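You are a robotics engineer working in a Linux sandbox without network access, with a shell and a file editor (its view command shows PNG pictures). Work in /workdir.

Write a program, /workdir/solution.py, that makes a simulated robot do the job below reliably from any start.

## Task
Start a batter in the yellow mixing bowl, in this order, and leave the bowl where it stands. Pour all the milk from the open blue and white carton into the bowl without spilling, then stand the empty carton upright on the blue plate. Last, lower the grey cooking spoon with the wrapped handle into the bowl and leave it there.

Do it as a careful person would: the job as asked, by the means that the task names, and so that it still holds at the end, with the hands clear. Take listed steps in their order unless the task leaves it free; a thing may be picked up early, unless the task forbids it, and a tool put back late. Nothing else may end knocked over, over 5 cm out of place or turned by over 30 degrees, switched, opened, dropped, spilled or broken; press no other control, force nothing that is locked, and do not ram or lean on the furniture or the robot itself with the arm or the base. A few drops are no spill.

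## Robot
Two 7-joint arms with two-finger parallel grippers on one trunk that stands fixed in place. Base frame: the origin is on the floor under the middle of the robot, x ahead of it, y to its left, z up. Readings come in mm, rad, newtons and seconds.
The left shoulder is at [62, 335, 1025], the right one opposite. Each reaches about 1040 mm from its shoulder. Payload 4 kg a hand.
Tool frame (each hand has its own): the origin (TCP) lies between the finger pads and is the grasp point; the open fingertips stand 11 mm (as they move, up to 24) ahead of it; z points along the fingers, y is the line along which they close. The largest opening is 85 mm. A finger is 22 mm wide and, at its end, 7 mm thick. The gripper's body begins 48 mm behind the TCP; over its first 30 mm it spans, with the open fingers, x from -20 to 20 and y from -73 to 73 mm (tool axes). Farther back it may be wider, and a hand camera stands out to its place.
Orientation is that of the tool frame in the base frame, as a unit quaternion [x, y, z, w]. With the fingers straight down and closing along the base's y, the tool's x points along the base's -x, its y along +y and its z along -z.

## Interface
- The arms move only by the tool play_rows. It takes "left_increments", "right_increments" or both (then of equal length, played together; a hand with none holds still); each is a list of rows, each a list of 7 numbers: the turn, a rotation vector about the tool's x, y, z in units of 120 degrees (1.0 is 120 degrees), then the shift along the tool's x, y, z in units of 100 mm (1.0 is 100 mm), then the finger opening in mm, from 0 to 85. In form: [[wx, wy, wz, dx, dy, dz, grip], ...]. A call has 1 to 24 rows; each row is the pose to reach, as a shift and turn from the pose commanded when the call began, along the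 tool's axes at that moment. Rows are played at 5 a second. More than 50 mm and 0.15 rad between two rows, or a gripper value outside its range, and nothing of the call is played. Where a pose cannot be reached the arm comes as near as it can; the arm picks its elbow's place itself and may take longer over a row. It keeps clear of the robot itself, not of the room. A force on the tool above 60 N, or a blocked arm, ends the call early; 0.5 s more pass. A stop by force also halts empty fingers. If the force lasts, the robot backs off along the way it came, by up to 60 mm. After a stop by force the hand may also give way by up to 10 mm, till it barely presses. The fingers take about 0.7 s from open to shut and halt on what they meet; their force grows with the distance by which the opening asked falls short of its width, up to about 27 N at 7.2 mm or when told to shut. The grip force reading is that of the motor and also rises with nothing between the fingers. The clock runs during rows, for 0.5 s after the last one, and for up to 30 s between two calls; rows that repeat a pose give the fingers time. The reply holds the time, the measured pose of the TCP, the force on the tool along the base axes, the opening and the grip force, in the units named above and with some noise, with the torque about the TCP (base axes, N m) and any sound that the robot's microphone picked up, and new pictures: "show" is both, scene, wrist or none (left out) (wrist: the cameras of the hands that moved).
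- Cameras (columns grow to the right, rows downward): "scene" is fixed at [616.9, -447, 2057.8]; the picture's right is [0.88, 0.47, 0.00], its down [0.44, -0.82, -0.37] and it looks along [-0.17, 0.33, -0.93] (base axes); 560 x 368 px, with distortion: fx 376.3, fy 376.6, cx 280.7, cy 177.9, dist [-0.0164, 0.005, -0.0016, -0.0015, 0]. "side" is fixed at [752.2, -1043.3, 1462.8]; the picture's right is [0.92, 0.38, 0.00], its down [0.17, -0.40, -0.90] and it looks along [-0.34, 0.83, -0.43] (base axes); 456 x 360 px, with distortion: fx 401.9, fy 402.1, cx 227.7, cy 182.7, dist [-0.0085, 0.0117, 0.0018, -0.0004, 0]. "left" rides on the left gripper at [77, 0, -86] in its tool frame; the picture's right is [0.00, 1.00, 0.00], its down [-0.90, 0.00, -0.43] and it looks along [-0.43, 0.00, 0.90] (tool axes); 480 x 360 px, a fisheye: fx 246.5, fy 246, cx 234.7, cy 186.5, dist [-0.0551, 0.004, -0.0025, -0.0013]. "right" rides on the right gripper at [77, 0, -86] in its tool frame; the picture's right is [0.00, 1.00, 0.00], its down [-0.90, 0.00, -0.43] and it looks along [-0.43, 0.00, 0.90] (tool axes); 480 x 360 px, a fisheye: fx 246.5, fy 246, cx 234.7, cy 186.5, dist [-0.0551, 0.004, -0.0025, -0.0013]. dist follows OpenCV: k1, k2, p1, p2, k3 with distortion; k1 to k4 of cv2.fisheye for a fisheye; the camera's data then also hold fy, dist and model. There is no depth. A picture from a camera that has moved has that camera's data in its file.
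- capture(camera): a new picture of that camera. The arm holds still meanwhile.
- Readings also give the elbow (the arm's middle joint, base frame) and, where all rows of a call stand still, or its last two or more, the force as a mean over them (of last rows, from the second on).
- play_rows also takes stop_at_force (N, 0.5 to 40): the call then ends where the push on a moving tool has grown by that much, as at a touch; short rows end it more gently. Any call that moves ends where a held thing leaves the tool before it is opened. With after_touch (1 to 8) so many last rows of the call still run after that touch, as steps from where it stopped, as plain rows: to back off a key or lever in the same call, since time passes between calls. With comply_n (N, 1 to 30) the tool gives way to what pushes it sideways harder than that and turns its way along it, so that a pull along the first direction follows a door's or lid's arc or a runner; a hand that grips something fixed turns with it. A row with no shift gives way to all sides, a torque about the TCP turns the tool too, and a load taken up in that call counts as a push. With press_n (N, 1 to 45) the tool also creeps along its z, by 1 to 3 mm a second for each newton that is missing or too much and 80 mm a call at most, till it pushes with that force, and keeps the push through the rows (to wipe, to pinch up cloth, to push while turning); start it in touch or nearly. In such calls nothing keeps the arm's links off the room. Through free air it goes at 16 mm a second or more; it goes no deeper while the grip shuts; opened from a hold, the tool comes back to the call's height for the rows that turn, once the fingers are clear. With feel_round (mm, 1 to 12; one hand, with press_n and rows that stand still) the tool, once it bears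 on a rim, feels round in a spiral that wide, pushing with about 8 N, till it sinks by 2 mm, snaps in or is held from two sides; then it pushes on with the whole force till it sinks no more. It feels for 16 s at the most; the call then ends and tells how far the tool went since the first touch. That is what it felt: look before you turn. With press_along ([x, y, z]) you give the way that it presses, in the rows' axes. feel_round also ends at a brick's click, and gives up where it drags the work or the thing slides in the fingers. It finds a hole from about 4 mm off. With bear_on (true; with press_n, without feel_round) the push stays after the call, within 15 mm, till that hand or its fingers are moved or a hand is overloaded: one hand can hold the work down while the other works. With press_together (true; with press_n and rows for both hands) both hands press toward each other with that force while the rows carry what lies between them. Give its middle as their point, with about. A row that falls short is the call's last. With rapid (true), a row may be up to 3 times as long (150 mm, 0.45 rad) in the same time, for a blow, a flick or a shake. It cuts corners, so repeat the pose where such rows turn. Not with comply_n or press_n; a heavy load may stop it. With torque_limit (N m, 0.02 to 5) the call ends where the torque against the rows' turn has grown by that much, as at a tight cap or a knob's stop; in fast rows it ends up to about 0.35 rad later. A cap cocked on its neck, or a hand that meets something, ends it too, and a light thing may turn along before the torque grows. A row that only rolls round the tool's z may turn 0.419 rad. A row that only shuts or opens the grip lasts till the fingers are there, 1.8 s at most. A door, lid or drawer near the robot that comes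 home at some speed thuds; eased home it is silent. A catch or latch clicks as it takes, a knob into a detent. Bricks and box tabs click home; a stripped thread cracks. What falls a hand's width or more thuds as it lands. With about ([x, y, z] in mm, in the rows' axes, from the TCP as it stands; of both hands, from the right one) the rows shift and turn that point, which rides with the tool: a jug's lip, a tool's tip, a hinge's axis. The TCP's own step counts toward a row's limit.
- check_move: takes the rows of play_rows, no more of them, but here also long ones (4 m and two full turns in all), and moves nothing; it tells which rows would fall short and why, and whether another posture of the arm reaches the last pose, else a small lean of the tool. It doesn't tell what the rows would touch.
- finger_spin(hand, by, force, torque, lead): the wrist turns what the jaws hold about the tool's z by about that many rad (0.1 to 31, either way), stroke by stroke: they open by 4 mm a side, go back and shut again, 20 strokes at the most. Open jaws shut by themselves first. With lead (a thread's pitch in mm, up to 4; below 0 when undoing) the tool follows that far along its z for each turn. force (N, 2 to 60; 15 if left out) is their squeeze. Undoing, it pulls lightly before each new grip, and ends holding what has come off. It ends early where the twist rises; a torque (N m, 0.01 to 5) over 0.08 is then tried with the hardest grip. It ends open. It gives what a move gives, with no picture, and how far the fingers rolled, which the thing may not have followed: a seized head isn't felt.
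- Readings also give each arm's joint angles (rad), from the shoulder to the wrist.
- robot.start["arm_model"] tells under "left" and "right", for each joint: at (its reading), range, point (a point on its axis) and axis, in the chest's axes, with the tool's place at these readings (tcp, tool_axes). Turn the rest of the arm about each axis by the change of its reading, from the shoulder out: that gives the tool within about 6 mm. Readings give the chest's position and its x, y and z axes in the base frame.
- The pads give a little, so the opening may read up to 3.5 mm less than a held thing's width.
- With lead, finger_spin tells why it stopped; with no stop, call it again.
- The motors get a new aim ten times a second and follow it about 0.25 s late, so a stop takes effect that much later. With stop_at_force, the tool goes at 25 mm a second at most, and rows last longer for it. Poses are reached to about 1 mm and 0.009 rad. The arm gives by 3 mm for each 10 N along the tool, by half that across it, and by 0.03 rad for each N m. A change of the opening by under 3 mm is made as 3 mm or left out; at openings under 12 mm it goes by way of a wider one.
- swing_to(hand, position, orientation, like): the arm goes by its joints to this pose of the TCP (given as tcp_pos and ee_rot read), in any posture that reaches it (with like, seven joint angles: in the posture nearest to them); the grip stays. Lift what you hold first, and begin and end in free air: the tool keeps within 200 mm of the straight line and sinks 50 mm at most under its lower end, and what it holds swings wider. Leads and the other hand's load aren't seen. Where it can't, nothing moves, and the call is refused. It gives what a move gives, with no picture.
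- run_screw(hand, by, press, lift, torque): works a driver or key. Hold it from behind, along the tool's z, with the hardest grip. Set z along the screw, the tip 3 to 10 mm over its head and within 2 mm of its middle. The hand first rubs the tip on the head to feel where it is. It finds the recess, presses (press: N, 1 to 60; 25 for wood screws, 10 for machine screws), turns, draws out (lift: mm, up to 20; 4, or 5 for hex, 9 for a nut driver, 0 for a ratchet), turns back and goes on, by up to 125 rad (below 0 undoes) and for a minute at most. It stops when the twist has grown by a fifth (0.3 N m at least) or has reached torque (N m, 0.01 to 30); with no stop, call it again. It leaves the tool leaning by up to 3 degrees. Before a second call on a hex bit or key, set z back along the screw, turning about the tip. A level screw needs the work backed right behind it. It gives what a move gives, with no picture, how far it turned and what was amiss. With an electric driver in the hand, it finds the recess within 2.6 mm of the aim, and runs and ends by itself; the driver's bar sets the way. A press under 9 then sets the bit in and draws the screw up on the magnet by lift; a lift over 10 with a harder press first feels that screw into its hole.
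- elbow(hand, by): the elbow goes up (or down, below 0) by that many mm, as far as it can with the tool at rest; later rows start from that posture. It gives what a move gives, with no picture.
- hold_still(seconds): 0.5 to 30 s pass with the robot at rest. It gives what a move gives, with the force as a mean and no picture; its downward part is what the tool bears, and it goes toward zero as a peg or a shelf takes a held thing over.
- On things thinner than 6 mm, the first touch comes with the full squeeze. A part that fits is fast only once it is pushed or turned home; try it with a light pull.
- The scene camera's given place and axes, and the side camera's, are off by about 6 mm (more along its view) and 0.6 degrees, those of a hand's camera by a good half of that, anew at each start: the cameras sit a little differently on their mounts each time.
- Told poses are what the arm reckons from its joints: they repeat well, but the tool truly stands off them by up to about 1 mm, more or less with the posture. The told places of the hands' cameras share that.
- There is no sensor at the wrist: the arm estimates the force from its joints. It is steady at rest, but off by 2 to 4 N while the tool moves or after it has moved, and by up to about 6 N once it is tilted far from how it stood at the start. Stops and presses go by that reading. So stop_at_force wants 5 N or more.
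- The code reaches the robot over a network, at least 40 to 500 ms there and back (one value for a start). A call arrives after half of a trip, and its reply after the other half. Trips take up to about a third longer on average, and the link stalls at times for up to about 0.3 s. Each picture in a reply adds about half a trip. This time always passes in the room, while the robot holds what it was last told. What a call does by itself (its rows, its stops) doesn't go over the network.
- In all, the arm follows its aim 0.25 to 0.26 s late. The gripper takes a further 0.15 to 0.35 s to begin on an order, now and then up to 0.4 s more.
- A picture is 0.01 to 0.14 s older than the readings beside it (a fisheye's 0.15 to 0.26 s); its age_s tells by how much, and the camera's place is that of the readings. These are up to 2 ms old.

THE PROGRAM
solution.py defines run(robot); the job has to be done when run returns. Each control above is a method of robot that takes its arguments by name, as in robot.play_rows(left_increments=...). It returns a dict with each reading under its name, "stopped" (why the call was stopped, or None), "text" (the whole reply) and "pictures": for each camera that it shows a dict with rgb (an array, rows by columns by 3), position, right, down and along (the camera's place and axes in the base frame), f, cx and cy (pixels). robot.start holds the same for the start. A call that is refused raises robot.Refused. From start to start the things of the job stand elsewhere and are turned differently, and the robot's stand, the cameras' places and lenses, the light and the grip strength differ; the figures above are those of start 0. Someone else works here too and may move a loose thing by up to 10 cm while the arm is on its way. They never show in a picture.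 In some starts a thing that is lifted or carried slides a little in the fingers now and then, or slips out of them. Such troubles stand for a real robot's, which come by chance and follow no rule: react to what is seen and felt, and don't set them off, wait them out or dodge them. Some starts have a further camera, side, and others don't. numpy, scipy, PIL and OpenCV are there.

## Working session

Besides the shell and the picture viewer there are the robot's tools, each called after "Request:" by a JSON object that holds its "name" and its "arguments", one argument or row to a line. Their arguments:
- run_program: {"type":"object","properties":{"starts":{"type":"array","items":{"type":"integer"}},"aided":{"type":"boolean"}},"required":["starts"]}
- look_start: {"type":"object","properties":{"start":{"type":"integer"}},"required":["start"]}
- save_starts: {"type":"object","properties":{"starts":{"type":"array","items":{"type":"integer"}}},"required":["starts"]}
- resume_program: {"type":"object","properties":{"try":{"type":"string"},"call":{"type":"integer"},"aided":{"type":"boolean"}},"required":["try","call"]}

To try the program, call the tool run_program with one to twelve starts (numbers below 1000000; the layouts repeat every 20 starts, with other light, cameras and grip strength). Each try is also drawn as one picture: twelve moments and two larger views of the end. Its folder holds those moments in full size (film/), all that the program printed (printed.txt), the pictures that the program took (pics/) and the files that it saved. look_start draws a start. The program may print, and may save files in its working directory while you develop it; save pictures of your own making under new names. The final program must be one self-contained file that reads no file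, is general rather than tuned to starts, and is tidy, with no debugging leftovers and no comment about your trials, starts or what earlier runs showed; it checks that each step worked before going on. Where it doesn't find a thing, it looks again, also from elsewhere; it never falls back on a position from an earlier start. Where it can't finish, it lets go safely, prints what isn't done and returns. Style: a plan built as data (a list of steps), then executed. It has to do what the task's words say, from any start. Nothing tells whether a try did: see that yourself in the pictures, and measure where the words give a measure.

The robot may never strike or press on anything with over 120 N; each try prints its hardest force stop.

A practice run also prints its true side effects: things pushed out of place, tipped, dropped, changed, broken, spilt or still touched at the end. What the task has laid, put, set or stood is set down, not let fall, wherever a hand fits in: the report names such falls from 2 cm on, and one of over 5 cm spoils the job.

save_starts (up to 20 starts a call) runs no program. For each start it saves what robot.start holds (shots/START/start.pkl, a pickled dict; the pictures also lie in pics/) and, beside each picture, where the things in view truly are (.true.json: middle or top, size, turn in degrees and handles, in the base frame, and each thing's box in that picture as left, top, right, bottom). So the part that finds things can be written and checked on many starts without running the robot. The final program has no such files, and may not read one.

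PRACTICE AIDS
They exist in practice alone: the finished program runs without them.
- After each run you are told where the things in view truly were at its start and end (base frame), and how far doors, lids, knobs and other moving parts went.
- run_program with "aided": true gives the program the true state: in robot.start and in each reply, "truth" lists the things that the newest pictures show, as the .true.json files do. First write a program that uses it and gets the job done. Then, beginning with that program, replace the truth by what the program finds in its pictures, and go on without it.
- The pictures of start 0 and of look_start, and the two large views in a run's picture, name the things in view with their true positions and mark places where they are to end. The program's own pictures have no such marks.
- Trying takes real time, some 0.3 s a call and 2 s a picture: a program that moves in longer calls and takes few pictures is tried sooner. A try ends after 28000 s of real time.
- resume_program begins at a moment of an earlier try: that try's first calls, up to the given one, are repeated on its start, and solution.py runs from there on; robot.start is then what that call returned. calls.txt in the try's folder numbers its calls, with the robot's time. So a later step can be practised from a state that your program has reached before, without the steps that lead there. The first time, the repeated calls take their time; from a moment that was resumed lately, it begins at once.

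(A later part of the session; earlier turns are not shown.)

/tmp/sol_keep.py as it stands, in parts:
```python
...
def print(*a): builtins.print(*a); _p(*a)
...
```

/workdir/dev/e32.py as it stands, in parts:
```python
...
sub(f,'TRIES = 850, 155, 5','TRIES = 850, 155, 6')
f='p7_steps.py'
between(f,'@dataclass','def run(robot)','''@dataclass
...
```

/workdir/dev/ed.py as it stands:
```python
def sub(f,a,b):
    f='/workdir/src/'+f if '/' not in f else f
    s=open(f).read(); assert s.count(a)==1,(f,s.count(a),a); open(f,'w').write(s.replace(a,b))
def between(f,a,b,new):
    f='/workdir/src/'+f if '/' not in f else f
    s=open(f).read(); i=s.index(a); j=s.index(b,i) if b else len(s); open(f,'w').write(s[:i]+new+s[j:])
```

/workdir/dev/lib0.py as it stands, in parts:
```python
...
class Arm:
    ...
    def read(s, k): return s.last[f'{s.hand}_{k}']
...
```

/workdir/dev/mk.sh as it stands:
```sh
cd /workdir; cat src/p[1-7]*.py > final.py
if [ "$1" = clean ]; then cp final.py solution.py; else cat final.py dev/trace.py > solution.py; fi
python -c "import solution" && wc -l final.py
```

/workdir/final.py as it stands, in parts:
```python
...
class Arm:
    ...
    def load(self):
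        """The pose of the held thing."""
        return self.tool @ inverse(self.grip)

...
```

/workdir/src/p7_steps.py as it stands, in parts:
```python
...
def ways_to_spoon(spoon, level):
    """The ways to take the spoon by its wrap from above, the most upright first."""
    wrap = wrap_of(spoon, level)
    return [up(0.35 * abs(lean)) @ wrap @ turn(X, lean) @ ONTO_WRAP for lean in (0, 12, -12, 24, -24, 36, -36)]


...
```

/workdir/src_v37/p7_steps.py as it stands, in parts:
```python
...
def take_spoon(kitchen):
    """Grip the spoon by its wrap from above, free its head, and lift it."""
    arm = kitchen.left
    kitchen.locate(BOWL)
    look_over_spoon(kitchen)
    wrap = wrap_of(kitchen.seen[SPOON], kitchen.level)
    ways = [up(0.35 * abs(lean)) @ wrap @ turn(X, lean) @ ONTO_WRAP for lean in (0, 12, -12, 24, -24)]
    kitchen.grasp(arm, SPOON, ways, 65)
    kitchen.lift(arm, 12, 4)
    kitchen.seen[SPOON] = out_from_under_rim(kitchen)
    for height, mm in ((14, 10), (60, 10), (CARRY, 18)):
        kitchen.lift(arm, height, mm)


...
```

Request:
{"name": "run_program", "arguments": {
  "starts": [104,112,105,108,113,116],
  "aided": true
}}

```text
start 104: the program ran to its end; ended at 173 s after 115 calls; force stops 0; side effects: none; picture: runs/041_start104/film.png
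truly, at the start (base frame, mm): blue milk carton middle [592.0, -442.0, 948.0], turned 16.0 degrees; yellow mixing bowl middle [588.0, -61.0, 906.0], turned 90.0 degrees; side plate middle [954.0, -80.0, 860.0], turned 106.0 degrees; grey cooking spoon middle [638.0, 208.0, 868.0], turned -112.0 degrees
truly, at the end (base frame, mm): blue milk carton middle [592.0, -442.0, 948.0], turned 16.0 degrees; yellow mixing bowl middle [588.0, -65.0, 906.0], turned 90.0 degrees; side plate middle [954.0, -80.0, 860.0], turned 106.0 degrees; grey cooking spoon middle [591.0, 4.0, 933.0], turned -89.0 degrees; carton cap middle [550.0, -270.0, 857.0], turned 90.0 degrees
truly, parts that move: left shallow island drawer slides from 0 (shut) to 430 (open) mm: 0 at the start, 0 to 0 on the way, 0 at the end
TEST wrap to [763.  306.4 867.5] -111.03144056581603
The milk and the spoon are in the bowl, and the carton stands on the plate.

start 112: the program ran to its end; ended at 198 s after 109 calls; force stops 0; side effects: none; picture: runs/041_start112/film.png
truly, at the start (base frame, mm): blue milk carton middle [653.0, -302.0, 948.0], turned -113.0 degrees; yellow mixing bowl middle [588.0, 39.0, 906.0], turned 90.0 degrees; side plate middle [953.0, -93.0, 860.0], turned -54.0 degrees; grey cooking spoon middle [638.0, 308.0, 868.0], turned -112.0 degrees
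truly, at the end (base frame, mm): blue milk carton middle [653.0, -302.0, 948.0], turned -113.0 degrees; yellow mixing bowl middle [588.0, 34.0, 906.0], turned 90.0 degrees; side plate middle [953.0, -93.0, 860.0], turned -54.0 degrees; grey cooking spoon middle [588.0, 103.0, 933.0], turned -89.0 degrees; carton cap middle [550.0, -170.0, 857.0], turned 90.0 degrees
truly, parts that move: left shallow island drawer slides from 0 (shut) to 430 (open) mm: 0 at the start, 0 to 0 on the way, 0 at the end
TEST wrap to [782.9 398.9 869.7] -99.07624067219923
Trying to lower the spoon into the bowl: the spoon slipped out of the fingers.
The milk and the spoon are in the bowl, and the carton stands on the plate.

start 105: the program ran to its end; ended at 179 s after 117 calls; force stops 0; side effects: none; picture: runs/041_start105/film.png
truly, at the start (base frame, mm): blue milk carton middle [578.0, -424.0, 948.0], turned -100.0 degrees; yellow mixing bowl middle [538.0, -11.0, 906.0], turned 90.0 degrees; side plate middle [886.0, -217.0, 860.0], turned -164.0 degrees; grey cooking spoon middle [588.0, 258.0, 868.0], turned -112.0 degrees
truly, at the end (base frame, mm): blue milk carton middle [578.0, -424.0, 948.0], turned -100.0 degrees; yellow mixing bowl middle [538.0, -13.0, 906.0], turned 90.0 degrees; side plate middle [886.0, -217.0, 860.0], turned -164.0 degrees; grey cooking spoon middle [539.0, 55.0, 933.0], turned -91.0 degrees; carton cap middle [500.0, -220.0, 857.0], turned 90.0 degrees
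truly, parts that move: left shallow island drawer slides from 0 (shut) to 430 (open) mm: 0 at the start, 0 to 0 on the way, 0 at the end
TEST wrap to [804.2 349.8 867.9] -84.06243385752128
Trying to lower the spoon into the bowl: the spoon slipped out of the fingers.
The milk and the spoon are in the bowl, and the carton stands on the plate.

start 108: the program ran to its end; ended at 202 s after 119 calls; force stops 0; side effects: none; picture: runs/041_start108/film.png
truly, at the start (base frame, mm): blue milk carton middle [753.0, -359.0, 948.0], turned -98.0 degrees; yellow mixing bowl middle [538.0, 39.0, 906.0], turned 90.0 degrees; side plate middle [874.0, 54.0, 860.0], turned -149.0 degrees; grey cooking spoon middle [588.0, 308.0, 868.0], turned -112.0 degrees
truly, at the end (base frame, mm): blue milk carton middle [753.0, -359.0, 948.0], turned -98.0 degrees; yellow mixing bowl middle [538.0, 37.0, 906.0], turned 90.0 degrees; side plate middle [874.0, 54.0, 860.0], turned -149.0 degrees; grey cooking spoon middle [540.0, 105.0, 933.0], turned -90.0 degrees; carton cap middle [500.0, -170.0, 857.0], turned 90.0 degrees
truly, parts that move: left shallow island drawer slides from 0 (shut) to 430 (open) mm: 0 at the start, 0 to 0 on the way, 0 at the end
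TEST wrap to [794.3 410.5 871.2] -78.92797644852067
The milk and the spoon are in the bowl, and the carton stands on the plate.

start 113: the program ran to its end; ended at 186 s after 117 calls; force stops 0; side effects: none; picture: runs/041_start113/film.png
truly, at the start (base frame, mm): blue milk carton middle [808.0, -428.0, 948.0], turned 10.0 degrees; yellow mixing bowl middle [538.0, -61.0, 906.0], turned 90.0 degrees; side plate middle [826.0, -90.0, 860.0], turned -152.0 degrees; grey cooking spoon middle [588.0, 208.0, 868.0], turned -112.0 degrees; carton cap middle [500.0, -270.0, 857.0], turned 90.0 degrees
truly, at the end (base frame, mm): blue milk carton middle [808.0, -428.0, 948.0], turned 10.0 degrees; yellow mixing bowl middle [538.0, -64.0, 906.0], turned 90.0 degrees; side plate middle [826.0, -90.0, 860.0], turned -152.0 degrees; grey cooking spoon middle [540.0, 4.0, 933.0], turned -90.0 degrees; carton cap middle [500.0, -270.0, 857.0], turned 90.0 degrees
truly, parts that move: left shallow island drawer slides from 0 (shut) to 430 (open) mm: 0 at the start, 0 to 0 on the way, 0 at the end
TEST wrap to [760.1 311.3 870. ] -70.03109876442313
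The milk and the spoon are in the bowl, and the carton stands on the plate.

start 116: the program ran to its end; ended at 203 s after 119 calls; force stops 0; side effects: none; picture: runs/041_start116/film.png
truly, at the start (base frame, mm): blue milk carton middle [681.0, -305.0, 948.0], turned -59.0 degrees; yellow mixing bowl middle [488.0, -61.0, 906.0], turned 90.0 degrees; side plate middle [889.0, -64.0, 860.0], turned -97.0 degrees; grey cooking spoon middle [538.0, 208.0, 868.0], turned -112.0 degrees
truly, at the end (base frame, mm): blue milk carton middle [681.0, -305.0, 948.0], turned -59.0 degrees; yellow mixing bowl middle [489.0, -64.0, 906.0], turned 90.0 degrees; side plate middle [889.0, -64.0, 860.0], turned -97.0 degrees; grey cooking spoon middle [491.0, 4.0, 933.0], turned -89.0 degrees; carton cap middle [450.0, -270.0, 857.0], turned 90.0 degrees
truly, parts that move: left shallow island drawer slides from 0 (shut) to 430 (open) mm: 0 at the start, 0 to 0 on the way, 0 at the end
TEST wrap to [791.2 287.3 870. ] -94.02215138760744
The milk and the spoon are in the bowl, and the carton stands on the plate.
```

```bash
cd /workdir; for s in 112 105; do echo == $s; sed 's/ el \[.*//' runs/041_start$s/trace.txt | cut -c1-190 | awk '/TEST/{f=1} f' | sed -n 1,42p; done; echo == 108;  sed 's/ el \[.*//' runs/041_start108/trace.txt | cut -c1-190 | tail -62
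```

```text
== 112
TEST wrap to [782.9 398.9 869.7] -99.07624067219923
  55.5 set_down play_ l [ 679  414 1030] w34.8 F[1.4, -0.3, -1.4] 
  58.7 set_down play_ l [ 680  414 1006] w34.8 F[1.0, 1.0, -1.5] 
  61.9 set_down play_ l [679 414 983] w34.8 F[2.3, 1.5, -2.1] 
  65.1 set_down play_ l [679 414 958] w34.8 F[2.0, 0.2, -1.8] 
  68.3 set_down play_ l [680 414 934] w34.8 F[1.1, -0.5, -1.5] 
  71.5 set_down play_ l [680 414 911] w34.8 F[1.9, -0.3, -2.2] 
  74.8 set_down play_ l [679 413 886] w34.5 F[2.1, -0.8, -1.9] 
  77.2 set_down play_ l [681 414 877] w34.5 F[2.1, 0.2, -0.3] STOP stopped in row 8 (left hand): the force on the tool changed 
  78.6 set_down/let_go/set_fingers play_ l [681 414 877] w40.0 F[2.2, 0.2, -0.6] 
  80.2 set_down/let_go/set_fingers play_ l [681 414 877] w65.2 F[2.2, 0.2, -0.6] 
  82.6 set_down/let_go play_ l [666 427 960] w65.2 F[1.3, 0.5, -1.3] 
  84.6 withdraw play_ l [ 667  427 1080] w65.2 F[2.0, 0.0, -2.6] 
  87.1 grasp play_ l [ 578  335 1051] w85.3 F[2.0, -1.1, -1.2] 
       #13 grasp/glance left fit spoon q0.68 [710.  302.4 866.7] yaw -77 lean 0.5 pitch 0 ERR [ 3.  -0.6 -1.3] true yaw -77.0 tilt 8
  93.5 grasp play_ l [633 403 960] w65.2 F[2.1, -2.7, -0.1] 
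       #14 grasp/glance left fit spoon q0.80 [708.8 302.3 866.7] yaw -77 lean 0.5 pitch 0 ERR [ 1.8 -0.7 -1.3] true yaw -77.0 tilt 8
  97.1 grasp play_ l [666 411 913] w65.2 F[1.3, -2.1, -1.3] 
       #15 grasp/glance left fit spoon q0.74 [707.9 302.5 866.7] yaw -77 lean 0.5 pitch 0 ERR [ 0.9 -0.5 -1.3] true yaw -77.0 tilt 8
  99.6 grasp play_ l [682 415 889] w65.2 F[0.0, -1.3, -0.6] 
      TRUTH moved spoon [707.0, 303.0, 868.0] -77.0 -> [718.0, 304.0, 870.0] -80.0 19
 101.4 grasp/set_fingers play_ l [682 414 889] w26.7 F[1.3, -1.9, 0.1] 
       #16 grasp/check_grip left fit spoon q0.46 [707.1 299.4 867.1] yaw -78 lean 6.8 pitch 1 ERR [-9.9 -4.6 -2.9] true yaw -80.0 tilt 19
       #16 grasp/check_grip left fit spoon q0.84 [723.1 305.8 863.8] yaw -76 lean 11.5 pitch 3 ERR [ 6.1  1.8 -6.2] true yaw -80.0 tilt 19
 103.7  play_ l [682 414 914] w0.0 F[0.2, -1.6, -0.7] STOP stopped in row 4 (left hand): the held thing left the tool; 
 105.5 wait hold_ r [ 600 -400 1220] w85.3 F[-2.2, 0.9, 1.3] 
Trying to lower the spoon into the bowl: the spoon slipped out of the fingers.
 107.0 clear_hand/let_go/set_fingers play_ l [682 414 914] w6.1 F[0.2, -1.6, -0.7] 
 108.8 clear_hand/let_go/set_fingers play_ l [682 414 914] w65.5 F[0.3, -1.6, -0.7] 
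 111.1 clear_hand/let_go play_ l [631 418 982] w65.5 F[2.8, -0.6, 0.2] 
 113.1 clear_hand/withdraw play_ l [ 631  418 1102] w65.5 F[1.0, -0.6, -1.4] 
 114.8 clear_hand/go_home play_ l [ 630  417 1221] w85.3 F[2.8, -2.0, -1.8] 
 118.1 clear_hand/go_home/swing swing l [ 480  250 1220] w85.3 F[0.0, -0.4, -0.9] 
 119.1 clear_hand/go_home play_ r [ 600 -400 1220] w85.3 F[-1.8, 0.6, 1.4] 
 120.1 clear_hand/go_home/swing swing r [ 600 -400 1220] w85.3 F[-1.8, 0.6, 1.1] 
       #17 take_spoon/locate/glance left fit bowl q0.91 [591.6  38.5 906.5] yaw 0 lean 0.0 pitch -0 ERR [ 3.6 -0.5  0.5] true yaw 90.0 tilt 0
 123.8 take_spoon/look_over_spoon play_ l [ 706  364 1076] w85.3 F[1.8, -0.2, -1.9] 
       #18 take_spoon/look_over_spoon left anyside spoon q0.85 [718.5 302.8 866.7] yaw -83 lean 0.5 pitch 0 ERR [ 2.5 -1.2 -1.3] true yaw -82.0 tilt 8
 130.3 take_spoon/grasp play_ l [ 708  362 1074] w85.3 F[1.3, 0.3, -0.6] 
       #19 take_spoon/grasp/glance left fit spoon q0.82 [718.2 302.5 866.7] yaw -83 lean 0.5 pitch 1 ERR [ 2.2 -1.5 -1.3] true yaw -82.0 tilt 8
 136.4 take_spoon/grasp play_ l [705 417 968] w65.2 F[1.9, 0.3, 0.1] 
       #20 take_spoon/grasp/glance left fit spoon q0.89 [717.2 303.2 866.7] yaw -83 lean 0.5 pitch 1 ERR [ 1.2 -0.8 -1.3] true yaw -82.0 tilt 8
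== 105
TEST wrap to [804.2 349.8 867.9] -84.06243385752128
  47.0 set_down play_ l [ 631  362 1027] w35.6 F[-0.4, -0.6, -1.1] 
  50.0 set_down play_ l [ 631  363 1003] w35.6 F[0.4, 0.2, -0.2] 
  52.9 set_down play_ l [631 363 979] w35.6 F[-0.1, 1.0, 0.0] 
  55.9 set_down play_ l [632 363 956] w35.6 F[0.3, -0.6, 0.6] 
  58.9 set_down play_ l [632 363 931] w35.6 F[-0.6, -1.1, 0.5] 
  61.9 set_down play_ l [631 362 908] w35.6 F[0.1, 0.0, -0.3] 
  64.9 set_down play_ l [632 363 884] w35.6 F[-0.1, 0.3, 1.0] 
  67.0 set_down play_ l [631 363 875] w35.6 F[0.2, 0.1, 1.7] STOP stopped in row 8 (left hand): the force on the tool changed 
  68.5 set_down/let_go/set_fingers play_ l [631 363 875] w41.3 F[0.3, -0.1, 1.3] 
  69.9 set_down/let_go/set_fingers play_ l [631 363 875] w65.1 F[0.3, -0.1, 1.3] 
  72.1 set_down/let_go play_ l [629 378 959] w65.1 F[-0.1, 0.4, 0.3] 
  74.0 withdraw play_ l [ 629  378 1078] w65.1 F[0.4, -0.1, -0.1] 
  76.0 grasp play_ l [ 529  282 1049] w85.3 F[-0.4, -0.5, 0.6] 
       #13 grasp/glance left fit spoon q0.68 [661.  251.9 864.9] yaw -77 lean 0.5 pitch 0 ERR [ 5.  -0.1 -3.1] true yaw -77.0 tilt 8
  81.8 grasp play_ l [584 352 960] w65.1 F[-0.4, -1.5, 0.0] 
       #14 grasp/glance left fit spoon q0.80 [660.3 252.4 864.9] yaw -77 lean 0.5 pitch 0 ERR [ 4.3  0.4 -3.1] true yaw -77.0 tilt 8
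  85.1 grasp play_ l [616 360 911] w65.1 F[-1.3, -0.4, 0.1] 
       #15 grasp/glance left fit spoon q0.75 [659.7 251.8 864.9] yaw -77 lean 0.5 pitch 0 ERR [ 3.7 -0.2 -3.1] true yaw -77.0 tilt 8
  87.1 grasp play_ l [633 364 888] w65.1 F[-2.0, 0.2, 2.7] 
      TRUTH moved spoon [656.0, 252.0, 868.0] -77.0 -> [666.0, 253.0, 869.0] -81.0 14
  88.7 grasp/set_fingers play_ l [633 364 887] w28.9 F[0.2, -0.2, -0.1] 
       #16 grasp/check_grip left fit spoon q0.44 [652.7 246.8 869.1] yaw -79 lean 1.0 pitch -1 ERR [-13.3  -6.2   0.1] true yaw -81.0 tilt 14
       #16 grasp/check_grip left fit spoon q0.86 [678.9 257.9 856.6] yaw -74 lean 4.7 pitch 3 ERR [ 12.9   4.9 -12.4] true yaw -81.0 tilt 14
  90.3  play_ l [633 364 912] w28.9 F[-0.4, -0.1, -3.2] 
  93.0  play_ l [788 349 915] w0.0 F[-1.4, -0.9, 0.2] STOP stopped in row 11 (left hand): the held thing left the tool;
  94.6 wait hold_ r [ 600 -400 1220] w85.3 F[1.0, -1.0, 0.3] 
Trying to lower the spoon into the bowl: the spoon slipped out of the fingers.
  95.8 clear_hand/let_go/set_fingers play_ l [788 349 915] w5.9 F[-1.3, -0.5, 0.3] 
      TRUTH moved spoon [773.0, 241.0, 868.0] -91.0 -> [767.0, 241.0, 869.0] -92.0 9
  97.3 clear_hand/let_go/set_fingers play_ l [788 349 916] w65.6 F[-0.5, -0.9, 2.5] 
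      TRUTH moved spoon [767.0, 241.0, 869.0] -92.0 -> [774.0, 241.0, 868.0] -92.0 8
  99.5 clear_hand/let_go play_ l [741 364 985] w65.1 F[-0.3, 0.4, 0.5] 
 101.5 clear_hand/withdraw play_ l [ 741  363 1104] w65.1 F[-0.8, 0.6, -0.5] 
 102.9 clear_hand/go_home play_ l [ 741  364 1220] w85.3 F[-0.9, -1.1, 0.2] 
 106.9 clear_hand/go_home/swing swing l [ 480  250 1221] w85.3 F[-0.2, -0.2, 0.6] 
 107.6 clear_hand/go_home play_ r [ 600 -400 1220] w85.3 F[0.6, -1.1, -0.4] 
 108.5 clear_hand/go_home/swing swing r [ 600 -400 1220] w85.3 F[0.6, -1.1, -0.3] 
       #17 take_spoon/locate/glance left fit bowl q0.89 [540.9 -10.5 904.6] yaw 0 lean 0.0 pitch -0 ERR [ 2.9  0.5 -1.4] true yaw 90.0 tilt 0
 111.5 take_spoon/look_over_spoon play_ l [ 664  318 1075] w85.3 F[1.5, 0.3, 1.8] 
       #18 take_spoon/look_over_spoon left anyside spoon q0.01 [682.5 262.8 872.4] yaw -72 lean 90.1 pitch -3 ERR [-91.5  21.8   4.4] true yaw -92.0 tilt 8
       #19 take_spoon/look_over_spoon/recall/find/spot left search spoon q0.67 [776.6 240.6 866.2] yaw -92 lean 0.0 pitch -0 ERR [ 2.6 -0.4 -1.8] true yaw -92.0 tilt 8
== 108
 116.0 withdraw play_ l [ 710  416 1066] w65.6 F[3.5, 0.6, -4.5] 
 117.9 go_home play_ l [ 710  416 1219] w85.2 F[1.7, -0.5, -4.8] 
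 121.1 go_home/swing swing l [ 480  250 1220] w85.2 F[0.9, -2.9, -1.5] 
       #17 take_spoon/locate/glance left fit bowl q0.92 [542.5  38.3 907.9] yaw 0 lean 0.0 pitch -0 ERR [ 4.5 -0.7  1.9] true yaw 90.0 tilt 0
 123.8 take_spoon/look_over_spoon play_ l [ 643  359 1077] w85.2 F[0.7, -1.0, -0.5] 
       #18 take_spoon/look_over_spoon left anyside spoon q0.07 [648.6 312.8 876.7] yaw -82 lean 45.1 pitch -2 ERR [-151.4   19.8    8.7] true yaw -88.0 tilt 8
       #19 take_spoon/look_over_spoon/recall/find/spot left search spoon q0.61 [801.2 290.9 869.5] yaw -88 lean 0.0 pitch -0 ERR [ 1.2 -2.1  1.5] true yaw -88.0 tilt 8
       #19 take_spoon/look_over_spoon/recall/find/spot/search_fallen/best_of left anyside spoon q0.61 [792.1 290.3 869.9] yaw -86 lean 149.7 pitch 4 ERR [-7.9 -2.7  1.9] true yaw -88.0 tilt 
       #19 take_spoon/look_over_spoon/recall/find/spot/search_fallen/best_of left anyside spoon q0.42 [785.7 162.1 869.9] yaw -86 lean 164.4 pitch 4 ERR [ -14.3 -130.9    1.9] true yaw -88.0
       #19 take_spoon/look_over_spoon/recall/find/spot/search_fallen/best_of left anyside spoon q0.33 [562.8 145.8 876.5] yaw -167 lean 75.2 pitch -4 ERR [-237.2 -147.2    8.5] true yaw -88.
       #19 take_spoon/look_over_spoon/recall/find/spot/search_fallen/best_of left anyside spoon q0.29 [540.1 163.1 942.7] yaw -120 lean 60.3 pitch 36 ERR [-259.9 -129.9   74.7] true yaw -88.
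       #20 take_spoon/look_over_spoon/recall/find/spot scene search spoon q0.96 [798.5 289.7 869.5] yaw -88 lean 0.0 pitch -0 ERR [-1.5 -3.3  1.5] true yaw -88.0 tilt 8
      no reach take_spoon/look_over_spoon/choose/reaches left hand would fall short: row 1 (row 1: joint 4, 6 at its end (1 is at the shoulder); sh
 133.9 take_spoon/look_over_spoon play_ l [ 754  349 1076] w85.2 F[-0.2, -1.3, -2.9] 
       #21 take_spoon/look_over_spoon left anyside spoon q0.87 [802.3 290.4 868.2] yaw -88 lean 0.5 pitch 0 ERR [ 2.3 -2.6  0.2] true yaw -88.0 tilt 8
      no reach take_spoon/grasp/choose/reaches left hand would fall short: row 1, 2, 3, 4, 5 (row 1: the arm is stretched; short by 43.0 
      no reach take_spoon/grasp/choose/reaches left hand would fall short: row 5 (row 5: joint 4 at its end (1 is at the shoulder); short
      no reach take_spoon/grasp/choose/reaches left hand would fall short: row 1, 2, 3, 4, 5 (row 1: the arm is stretched; short by 84.0 
 137.4 take_spoon/grasp play_ l [ 720  347 1070] w85.2 F[1.4, -0.6, -3.1] 
       #22 take_spoon/grasp/glance left fit spoon q0.68 [800.7 290.7 868.2] yaw -88 lean 0.5 pitch 0 ERR [ 0.7 -2.3  0.2] true yaw -88.0 tilt 8
 143.4 take_spoon/grasp play_ l [760 405 967] w65.2 F[1.4, 0.1, -1.0] 
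       #23 take_spoon/grasp/glance left fit spoon q0.74 [799.9 292.  868.2] yaw -88 lean 0.5 pitch 0 ERR [-0.1 -1.   0.2] true yaw -88.0 tilt 8
 146.8 take_spoon/grasp play_ l [784 405 914] w65.2 F[0.0, -1.2, -1.0] 
       #24 take_spoon/grasp/glance left fit spoon q0.59 [799.4 291.9 868.2] yaw -89 lean 0.5 pitch 0 ERR [-0.6 -1.1  0.2] true yaw -88.0 tilt 8
 149.2 take_spoon/grasp play_ l [797 407 885] w65.2 F[0.3, -0.2, -1.1] 
      TRUTH moved spoon [800.0, 293.0, 868.0] -88.0 -> [804.0, 293.0, 869.0] -91.0 11
 150.9 take_spoon/grasp/set_fingers play_ l [797 407 886] w30.4 F[0.1, -0.4, -0.6] 
       #25 take_spoon/grasp/check_grip left fit spoon q0.92 [805.4 292.7 865.3] yaw -90 lean 4.6 pitch 1 ERR [ 1.4 -0.3 -3.7] true yaw -91.0 tilt 11
 152.8 take_spoon/lift play_ l [794 408 899] w30.4 F[3.0, -1.7, -4.8] 
       #26 take_spoon/lift/check_grip left fit spoon q0.89 [802.  293.1 880.7] yaw -91 lean 0.9 pitch 0 ERR [ 0.   0.1 -1.3] true yaw -91.0 tilt 7
 154.1 take_spoon/lift play_ l [795 407 901] w30.4 F[2.2, -0.8, -4.8] 
       #27 take_spoon/lift/check_grip left fit spoon q0.86 [803.2 292.  882.7] yaw -91 lean 1.1 pitch 0 ERR [ 0.2 -1.  -1.3] true yaw -91.0 tilt 6
 156.4 take_spoon/lift play_ l [794 408 946] w30.4 F[1.0, -1.1, -4.4] 
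       #28 take_spoon/lift/check_grip left fit spoon q0.94 [803.4 292.6 928.3] yaw -90 lean 0.9 pitch 1 ERR [-0.6 -0.4 -0.7] true yaw -90.0 tilt 6
 158.7 take_spoon/lift play_ l [ 794  408 1042] w30.4 F[1.6, -0.4, -4.0] 
       #29 take_spoon/lift/check_grip left fit spoon q0.97 [ 802.3  291.6 1025.3] yaw -91 lean 0.9 pitch 0 ERR [-1.7 -1.4  1.3] true yaw -90.0 tilt 5
       #30 lay_spoon/bring/locate/glance left fit bowl q0.00 [542.5  38.3 907.9] yaw 0 lean 0.0 pitch -0 ERR [ 4.5 -0.7  1.9] true yaw 90.0 tilt 0
       #30 lay_spoon/bring/locate/spot left search bowl q0.00 
       #31 lay_spoon/bring/locate/glance scene fit bowl q1.00 [542.1  38.  907.9] yaw 0 lean 0.0 pitch -0 ERR [ 4.1 -1.   1.9] true yaw 90.0 tilt 0
 163.1 lay_spoon/bring play_ l [ 585  280 1100] w30.4 F[2.5, -0.8, -3.5] 
 164.4 lay_spoon/bring play_ l [ 531  246 1115] w30.4 F[3.3, 0.4, -3.8] 
       #32 lay_spoon/bring/check_grip left fit spoon q1.00 [ 541.2  139.1 1068.4] yaw -90 lean 15.5 pitch 15 ERR [-1.8 -1.9  0.4] true yaw -90.0 tilt 15
       #33 lay_spoon/bring/locate/glance left fit bowl q0.96 [537.5  39.2 907.9] yaw 0 lean 0.0 pitch -0 ERR [-0.5  0.2  1.9] true yaw 90.0 tilt 0
 166.9 lay_spoon/bring play_ l [ 528  212 1069] w30.4 F[2.6, 0.8, -4.5] 
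       #34 lay_spoon/bring/check_grip left fit spoon q1.00 [538.3 119.9 997.5] yaw -90 lean 29.8 pitch 30 ERR [-2.7 -2.1  0.5] true yaw -89.0 tilt 29
       #35 lay_spoon/bring/locate/glance left fit bowl q0.87 [535.9  38.  907.9] yaw 0 lean 0.0 pitch -0 ERR [-2.1 -1.   1.9] true yaw 90.0 tilt 0
 170.2 lay_spoon play_ l [ 524  210 1017] w30.4 F[2.9, -0.6, -1.7] 
 172.1 lay_spoon play_ l [ 526  196 1009] w30.4 F[2.6, 2.2, -4.6] 
 174.5 lay_spoon play_ l [525 202 998] w30.4 F[2.0, 0.1, 0.1] 
 182.2 lay_spoon/wait hold_ r [ 600 -400 1220] w85.2 F[-0.2, 2.4, -2.8] 
      TRUTH moved spoon [539.0, 102.0, 939.0] -89.0 -> [540.0, 105.0, 933.0] -90.0 25
 184.1 lay_spoon/let_go/set_fingers play_ l [526 201 998] w36.0 F[2.6, -0.3, -3.5] 
 185.7 lay_spoon/let_go/set_fingers play_ l [526 201 998] w65.2 F[2.7, 0.0, -3.7] 
 188.0 lay_spoon/let_go play_ l [ 478  186 1066] w64.8 F[1.6, 0.2, -5.1] 
 190.0 lay_spoon/withdraw play_ l [ 478  187 1185] w64.8 F[2.9, 0.1, -4.1] 
 193.5 lay_spoon/travel play_ l [ 390  235 1170] w84.8 F[2.0, -1.4, -2.8] 
 195.8 lay_spoon/check_spoon/wait hold_ r [ 600 -400 1220] w85.2 F[0.0, 3.9, -3.0] 
       #36 lay_spoon/check_spoon left fit spoon q0.78 [543.8 104.7 931.8] yaw -90 lean 24.0 pitch 24 ERR [ 3.8 -0.3 -1.2] true yaw -90.0 tilt 25
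 197.4 lay_spoon/check_spoon/wait hold_ r [ 600 -400 1220] w85.2 F[0.1, 3.9, -3.0] 
 199.3 lay_spoon/check_spoon/wait hold_ r [ 600 -400 1220] w85.2 F[0.1, 3.9, -3.0] 
 201.4 lay_spoon/check_spoon/wait hold_ r [ 600 -400 1220] w85.2 F[0.1, 3.9, -3.0] 
The milk and the spoon are in the bowl, and the carton stands on the plate.
```

```bash
cd /workdir/dev; python - <<'E'
from ed import *
sub('p7_steps.py','(0, 12, -12, 24, -24, 36, -36)','(0, 12, -12, 24, -24)')
E
python - <<'E'
import pickle,glob,numpy as np
for d in sorted(glob.glob('/workdir/runs/03[06]_*')):
    L=pickle.load(open(d+'/log.pkl','rb'))
    tr=open(d+'/trace.txt').read().split('\n')
    k=[i for i,l in enumerate(tr) if 'TEST DROP' in l][0]; t=float(tr[k+1].split()[0])
    S=[e['truth']['spoon'] for e in L if e['t']>t+3 and 'spoon' in e['truth']]
    if S: print(d[-12:],tr[k][10:],'landed',S[0]['centre'],S[0]['tilt'],'end',S[-1]['centre'],S[-1]['tilt'],'dist',round(float(np.linalg.norm(np.subtract(S[0]['centre'],S[-1]['centre'])))))
E
```

```text
030_start101 at row 1 of 14 landed [729.0, 185.0, 873.0] 109 end [541.0, 4.0, 937.0] 20 dist 269
030_start104 at row 5 of 14 landed [633.0, 84.0, 946.0] 32 end [585.0, 3.0, 936.0] 22 dist 95
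030_start105 at row 8 of 14 landed [513.0, 154.0, 941.0] 30 end [513.0, 154.0, 941.0] 30 dist 0
030_start108 at row 4 of 14 landed [592.0, 195.0, 943.0] 31 end [538.0, 104.0, 940.0] 19 dist 106
030_start109 at row 7 of 14 landed [569.0, 91.0, 945.0] 31 end [539.0, 4.0, 935.0] 28 dist 93
030_start110 at row 6 of 14 landed [236.0, 404.0, 18.0] 8 end [236.0, 404.0, 18.0] 8 dist 0
030_start111 at row 2 of 14 landed [662.0, 191.0, 872.0] 114 end [662.0, 191.0, 872.0] 114 dist 0
030_start112 at row 10 of 14 landed [604.0, 215.0, 941.0] 30 end [587.0, 101.0, 935.0] 27 dist 115
030_start113 at row 8 of 14 landed [698.0, 49.0, 869.0] 172 end [539.0, -2.0, 950.0] 160 dist 186
030_start114 at row 6 of 14 landed [550.0, 83.0, 949.0] 34 end [536.0, 3.0, 936.0] 23 dist 82
030_start115 at row 4 of 14 landed [588.0, 99.0, 943.0] 30 end [505.0, -6.0, 936.0] 24 dist 134
030_start116 at row 4 of 14 landed [659.0, 140.0, 869.0] 143 end [479.0, 2.0, 937.0] 20 dist 237
036_start102 at row 11 of 14 landed [530.0, 124.0, 939.0] 36 end [537.0, 4.0, 935.0] 27 dist 120
036_start103 at row 3 of 15 landed [713.0, 180.0, 871.0] 143 end [526.0, 50.0, 947.0] 11 dist 240
036_start105 at row 8 of 14 landed [595.0, 151.0, 941.0] 30 end [539.0, 52.0, 937.0] 20 dist 114
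036_start108 at row 4 of 14 landed [594.0, 198.0, 942.0] 31 end [539.0, 103.0, 937.0] 20 dist 110
036_start111 at row 2 of 14 landed [679.0, 185.0, 868.0] 172 end [538.0, 48.0, 950.0] 158 dist 213
036_start112 at row 10 of 14 landed [604.0, 215.0, 941.0] 30 end [587.0, 102.0, 935.0] 27 dist 114
036_start113 at row 8 of 14 landed [606.0, 76.0, 945.0] 32 end [538.0, 3.0, 935.0] 28 dist 100
036_start116 at row 4 of 14 landed [-93.0, 588.0, 18.0] 172 end [-93.0, 588.0, 18.0] 172 dist 0
```

```bash
cd /workdir; bash dev/mk.sh clean; awk 'length>120{print FILENAME": "FNR": "length}' solution.py; rm -rf src_v42; cp -r src src_v42; md5sum solution.py
```

```text
1138 final.py
838692ab46e0341d3983b79a5e47d4a5  solution.py
```

Request:
{"name": "run_program", "arguments": {
  "starts": [212,213,214,215,216,217,218,219,220,221,222,223]
}}

```text
start 212: the program ran to its end; ended at 176 s after 121 calls; force stops 0; side effects: none; picture: runs/042_start212/film.png
truly, at the start (base frame, mm): blue milk carton middle [653.0, -302.0, 948.0], turned -113.0 degrees; yellow mixing bowl middle [588.0, 39.0, 906.0], turned 90.0 degrees; side plate middle [953.0, -93.0, 860.0], turned -54.0 degrees; grey cooking spoon middle [638.0, 308.0, 868.0], turned -112.0 degrees
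truly, at the end (base frame, mm): blue milk carton middle [952.0, -90.0, 955.0], turned -138.0 degrees; yellow mixing bowl middle [588.0, 37.0, 906.0], turned 90.0 degrees; side plate middle [953.0, -93.0, 860.0], turned -54.0 degrees; grey cooking spoon middle [587.0, 103.0, 935.0], turned -90.0 degrees; carton cap middle [550.0, -170.0, 857.0], turned 90.0 degrees
truly, parts that move: middle shallow island drawer slides from 0 (shut) to 430 (open) mm: 0 at the start, 0 to 0 on the way, 0 at the end; left shallow island drawer slides from 0 (shut) to 430 (open) mm: 0 at the start, 0 to 0 on the way, 0 at the end
The milk and the spoon are in the bowl, and the carton stands on the plate.

start 213: the program ran to its end; ended at 161 s after 120 calls; force stops 0; side effects: none; picture: runs/042_start213/film.png
truly, at the start (base frame, mm): blue milk carton middle [808.0, -428.0, 948.0], turned 10.0 degrees; yellow mixing bowl middle [538.0, -61.0, 906.0], turned 90.0 degrees; side plate middle [826.0, -90.0, 860.0], turned -152.0 degrees; grey cooking spoon middle [588.0, 208.0, 868.0], turned -112.0 degrees; carton cap middle [500.0, -270.0, 857.0], turned 90.0 degrees
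truly, at the end (base frame, mm): blue milk carton middle [827.0, -90.0, 955.0], turned 53.0 degrees; yellow mixing bowl middle [537.0, -68.0, 906.0], turned 90.0 degrees; side plate middle [826.0, -90.0, 860.0], turned -153.0 degrees; grey cooking spoon middle [536.0, -1.0, 936.0], turned -90.0 degrees; carton cap middle [500.0, -270.0, 857.0], turned 90.0 degrees
truly, parts that move: middle shallow island drawer slides from 0 (shut) to 430 (open) mm: 0 at the start, 0 to 0 on the way, 0 at the end; left shallow island drawer slides from 0 (shut) to 430 (open) mm: 0 at the start, 0 to 0 on the way, 0 at the end
The milk and the spoon are in the bowl, and the carton stands on the plate.

start 214: the program ran to its end; ended at 170 s after 121 calls; force stops 0; side effects: none; picture: runs/042_start214/film.png
truly, at the start (base frame, mm): blue milk carton middle [646.0, -481.0, 948.0], turned 39.0 degrees; yellow mixing bowl middle [538.0, -61.0, 906.0], turned 90.0 degrees; side plate middle [891.0, -278.0, 860.0], turned 98.0 degrees; grey cooking spoon middle [588.0, 208.0, 868.0], turned -112.0 degrees
truly, at the end (base frame, mm): blue milk carton middle [894.0, -273.0, 955.0], turned 31.0 degrees; yellow mixing bowl middle [538.0, -66.0, 906.0], turned 91.0 degrees; side plate middle [891.0, -278.0, 860.0], turned 98.0 degrees; grey cooking spoon middle [538.0, 1.0, 937.0], turned -89.0 degrees; carton cap middle [500.0, -270.0, 857.0], turned 90.0 degrees
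truly, parts that move: middle shallow island drawer slides from 0 (shut) to 430 (open) mm: 0 at the start, 0 to 0 on the way, 0 at the end; left shallow island drawer slides from 0 (shut) to 430 (open) mm: 0 at the start, 0 to 0 on the way, 0 at the end
The milk and the spoon are in the bowl, and the carton stands on the plate.

start 215: the program ran to its end; ended at 166 s after 120 calls; force stops 0; side effects: none; picture: runs/042_start215/film.png
truly, at the start (base frame, mm): blue milk carton middle [549.0, -392.0, 948.0], turned 26.0 degrees; yellow mixing bowl middle [538.0, -61.0, 906.0], turned 90.0 degrees; side plate middle [813.0, -174.0, 860.0], turned -175.0 degrees; grey cooking spoon middle [588.0, 208.0, 868.0], turned -112.0 degrees; carton cap middle [500.0, -270.0, 857.0], turned 90.0 degrees
truly, at the end (base frame, mm): blue milk carton middle [820.0, -173.0, 955.0], turned 35.0 degrees; yellow mixing bowl middle [538.0, -63.0, 906.0], turned 90.0 degrees; side plate middle [813.0, -174.0, 860.0], turned -175.0 degrees; grey cooking spoon middle [537.0, 3.0, 935.0], turned -90.0 degrees; carton cap middle [500.0, -270.0, 857.0], turned 90.0 degrees
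truly, parts that move: middle shallow island drawer slides from 0 (shut) to 430 (open) mm: 0 at the start, 0 to 0 on the way, 0 at the end; left shallow island drawer slides from 0 (shut) to 430 (open) mm: 0 at the start, 0 to 0 on the way, 0 at the end
The milk and the spoon are in the bowl, and the carton stands on the plate.

start 216: the program ran to its end; ended at 206 s after 120 calls; force stops 0; side effects: none; picture: runs/042_start216/film.png
truly, at the start (base frame, mm): blue milk carton middle [681.0, -305.0, 948.0], turned -59.0 degrees; yellow mixing bowl middle [488.0, -61.0, 906.0], turned 90.0 degrees; side plate middle [889.0, -64.0, 860.0], turned -97.0 degrees; grey cooking spoon middle [538.0, 208.0, 868.0], turned -112.0 degrees; carton cap middle [450.0, -270.0, 857.0], turned 90.0 degrees
truly, at the end (base frame, mm): blue milk carton middle [893.0, -64.0, 955.0], turned -49.0 degrees; yellow mixing bowl middle [488.0, -63.0, 906.0], turned 90.0 degrees; side plate middle [889.0, -64.0, 860.0], turned -97.0 degrees; grey cooking spoon middle [486.0, 2.0, 935.0], turned -90.0 degrees; carton cap middle [450.0, -270.0, 857.0], turned 90.0 degrees
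truly, parts that move: middle shallow island drawer slides from 0 (shut) to 430 (open) mm: 0 at the start, 0 to 0 on the way, 0 at the end; left shallow island drawer slides from 0 (shut) to 430 (open) mm: 0 at the start, 0 to 0 on the way, 0 at the end
The milk and the spoon are in the bowl, and the carton stands on the plate.

start 217: the program ran to its end; ended at 163 s after 121 calls; force stops 0; side effects: none; picture: runs/042_start217/film.png
truly, at the start (base frame, mm): blue milk carton middle [588.0, -364.0, 948.0], turned 155.0 degrees; yellow mixing bowl middle [538.0, 39.0, 906.0], turned 90.0 degrees; side plate middle [919.0, -367.0, 860.0], turned 47.0 degrees; grey cooking spoon middle [588.0, 308.0, 868.0], turned -112.0 degrees; carton cap middle [500.0, -170.0, 857.0], turned 90.0 degrees
truly, at the end (base frame, mm): blue milk carton middle [914.0, -366.0, 955.0], turned 114.0 degrees; yellow mixing bowl middle [538.0, 36.0, 906.0], turned 90.0 degrees; side plate middle [919.0, -367.0, 860.0], turned 47.0 degrees; grey cooking spoon middle [539.0, 104.0, 937.0], turned -89.0 degrees; carton cap middle [500.0, -170.0, 857.0], turned 90.0 degrees
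truly, parts that move: middle shallow island drawer slides from 0 (shut) to 430 (open) mm: 0 at the start, 0 to 0 on the way, 0 at the end; left shallow island drawer slides from 0 (shut) to 430 (open) mm: 0 at the start, 0 to 0 on the way, 0 at the end
The milk and the spoon are in the bowl, and the carton stands on the plate.

start 218: the program ran to its end; ended at 208 s after 121 calls; force stops 0; side effects: none; picture: runs/042_start218/film.png
truly, at the start (base frame, mm): blue milk carton middle [626.0, -328.0, 948.0], turned -20.0 degrees; yellow mixing bowl middle [538.0, -11.0, 906.0], turned 90.0 degrees; side plate middle [932.0, -323.0, 860.0], turned 124.0 degrees; grey cooking spoon middle [588.0, 258.0, 868.0], turned -112.0 degrees
truly, at the end (base frame, mm): blue milk carton middle [932.0, -324.0, 955.0], turned -64.0 degrees; yellow mixing bowl middle [538.0, -16.0, 906.0], turned 90.0 degrees; side plate middle [932.0, -323.0, 860.0], turned 124.0 degrees; grey cooking spoon middle [536.0, 49.0, 935.0], turned -91.0 degrees; carton cap middle [500.0, -220.0, 857.0], turned 90.0 degrees
truly, parts that move: middle shallow island drawer slides from 0 (shut) to 430 (open) mm: 0 at the start, 0 to 0 on the way, 0 at the end; left shallow island drawer slides from 0 (shut) to 430 (open) mm: 0 at the start, 0 to 0 on the way, 0 at the end
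The milk and the spoon are in the bowl, and the carton stands on the plate.

start 219: the program ran to its end; ended at 165 s after 126 calls; force stops 0; side effects: none; picture: runs/042_start219/film.png
truly, at the start (base frame, mm): blue milk carton middle [724.0, -447.0, 948.0], turned 73.0 degrees; yellow mixing bowl middle [538.0, -11.0, 906.0], turned 90.0 degrees; side plate middle [946.0, -218.0, 860.0], turned 11.0 degrees; grey cooking spoon middle [588.0, 258.0, 868.0], turned -112.0 degrees
truly, at the end (base frame, mm): blue milk carton middle [946.0, -217.0, 955.0], turned 122.0 degrees; yellow mixing bowl middle [538.0, -15.0, 906.0], turned 90.0 degrees; side plate middle [946.0, -218.0, 860.0], turned 12.0 degrees; grey cooking spoon middle [538.0, 53.0, 937.0], turned -89.0 degrees; carton cap middle [500.0, -220.0, 857.0], turned 90.0 degrees
truly, parts that move: middle shallow island drawer slides from 0 (shut) to 430 (open) mm: 0 at the start, 0 to 0 on the way, 0 at the end; left shallow island drawer slides from 0 (shut) to 430 (open) mm: 0 at the start, 0 to 0 on the way, 0 at the end
The milk and the spoon are in the bowl, and the carton stands on the plate.

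start 220: the program ran to its end; ended at 224 s after 151 calls; force stops 0; side effects: none; picture: runs/042_start220/film.png
truly, at the start (base frame, mm): blue milk carton middle [528.0, -424.0, 948.0], turned -93.0 degrees; yellow mixing bowl middle [488.0, -11.0, 906.0], turned 90.0 degrees; side plate middle [747.0, -198.0, 860.0], turned -2.0 degrees; grey cooking spoon middle [538.0, 258.0, 868.0], turned -112.0 degrees; carton cap middle [450.0, -220.0, 857.0], turned 90.0 degrees
truly, at the end (base frame, mm): blue milk carton middle [754.0, -200.0, 955.0], turned -140.0 degrees; yellow mixing bowl middle [488.0, -16.0, 906.0], turned 90.0 degrees; side plate middle [747.0, -198.0, 860.0], turned -2.0 degrees; grey cooking spoon middle [489.0, 50.0, 935.0], turned -91.0 degrees; carton cap middle [450.0, -220.0, 857.0], turned 90.0 degrees
truly, parts that move: middle shallow island drawer slides from 0 (shut) to 430 (open) mm: 0 at the start, 0 to 0 on the way, 0 at the end; left shallow island drawer slides from 0 (shut) to 430 (open) mm: 0 at the start, 0 to 0 on the way, 0 at the end
Trying to take the carton: the carton slid in the fingers.
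The milk and the spoon are in the bowl, and the carton stands on the plate.

start 221: the program ran to its end; ended at 195 s after 123 calls; force stops 0; side effects: none; picture: runs/042_start221/film.png
truly, at the start (base frame, mm): blue milk carton middle [664.0, -371.0, 948.0], turned 166.0 degrees; yellow mixing bowl middle [538.0, -61.0, 906.0], turned 90.0 degrees; side plate middle [923.0, -152.0, 860.0], turned -112.0 degrees; grey cooking spoon middle [588.0, 208.0, 868.0], turned -112.0 degrees; carton cap middle [500.0, -270.0, 857.0], turned 90.0 degrees
truly, at the end (base frame, mm): blue milk carton middle [926.0, -148.0, 955.0], turned 124.0 degrees; yellow mixing bowl middle [538.0, -64.0, 906.0], turned 90.0 degrees; side plate middle [923.0, -152.0, 860.0], turned -112.0 degrees; grey cooking spoon middle [538.0, 2.0, 935.0], turned -91.0 degrees; carton cap middle [500.0, -270.0, 857.0], turned 90.0 degrees
truly, parts that move: middle shallow island drawer slides from 0 (shut) to 430 (open) mm: 0 at the start, 0 to 0 on the way, 0 at the end; left shallow island drawer slides from 0 (shut) to 430 (open) mm: 0 at the start, 0 to 0 on the way, 0 at the end
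The milk and the spoon are in the bowl, and the carton stands on the plate.

start 222: the program ran to its end; ended at 201 s after 127 calls; force stops 0; side effects: none; picture: runs/042_start222/film.png
truly, at the start (base frame, mm): blue milk carton middle [590.0, -504.0, 948.0], turned -120.0 degrees; yellow mixing bowl middle [538.0, -61.0, 906.0], turned 90.0 degrees; side plate middle [895.0, -421.0, 860.0], turned 35.0 degrees; grey cooking spoon middle [588.0, 208.0, 868.0], turned -112.0 degrees; carton cap middle [500.0, -270.0, 857.0], turned 90.0 degrees
truly, at the end (base frame, mm): blue milk carton middle [899.0, -421.0, 955.0], turned -161.0 degrees; yellow mixing bowl middle [538.0, -62.0, 906.0], turned 90.0 degrees; side plate middle [895.0, -421.0, 860.0], turned 35.0 degrees; grey cooking spoon middle [538.0, 3.0, 935.0], turned -91.0 degrees; carton cap middle [500.0, -270.0, 857.0], turned 90.0 degrees
truly, parts that move: middle shallow island drawer slides from 0 (shut) to 430 (open) mm: 0 at the start, 0 to 0 on the way, 0 at the end; left shallow island drawer slides from 0 (shut) to 430 (open) mm: 0 at the start, 0 to 0 on the way, 0 at the end
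The milk and the spoon are in the bowl, and the carton stands on the plate.

start 223: the program ran to its end; ended at 180 s after 120 calls; force stops 0; side effects: none; picture: runs/042_start223/film.png
truly, at the start (base frame, mm): blue milk carton middle [830.0, -247.0, 948.0], turned -36.0 degrees; yellow mixing bowl middle [538.0, -11.0, 906.0], turned 90.0 degrees; side plate middle [847.0, 8.0, 860.0], turned -39.0 degrees; grey cooking spoon middle [588.0, 258.0, 868.0], turned -112.0 degrees; carton cap middle [500.0, -220.0, 857.0], turned 90.0 degrees
truly, at the end (base frame, mm): blue milk carton middle [846.0, 7.0, 955.0], turned -30.0 degrees; yellow mixing bowl middle [538.0, -16.0, 906.0], turned 90.0 degrees; side plate middle [847.0, 8.0, 860.0], turned -39.0 degrees; grey cooking spoon middle [538.0, 50.0, 935.0], turned -91.0 degrees; carton cap middle [500.0, -220.0, 857.0], turned 90.0 degrees
truly, parts that move: middle shallow island drawer slides from 0 (shut) to 430 (open) mm: 0 at the start, 0 to 0 on the way, 0 at the end; left shallow island drawer slides from 0 (shut) to 430 (open) mm: 0 at the start, 0 to 0 on the way, 0 at the end
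The milk and the spoon are in the bowl, and the carton stands on the plate.
```

```bash
cd /workdir; cat > dev/ends.py <<'E'
import sys,glob,cv2,numpy as np
ims=[]
for d in sorted(glob.glob(f'/workdir/runs/{sys.argv[1]}_start*')):
    f=sorted(glob.glob(d+'/pics/*left.png'))[-1]; im=cv2.imread(f); cv2.putText(im,d[-3:],(5,350),0,.7,(0,0,255),2); ims.append(im)
while len(ims)%4: ims.append(ims[0]*0)
cv2.imwrite('/workdir/pics/z.png',np.vstack([np.hstack(ims[k:k+4]) for k in range(0,len(ims),4)]))
E
python dev/ends.py 042
```

```text
(no output)
```

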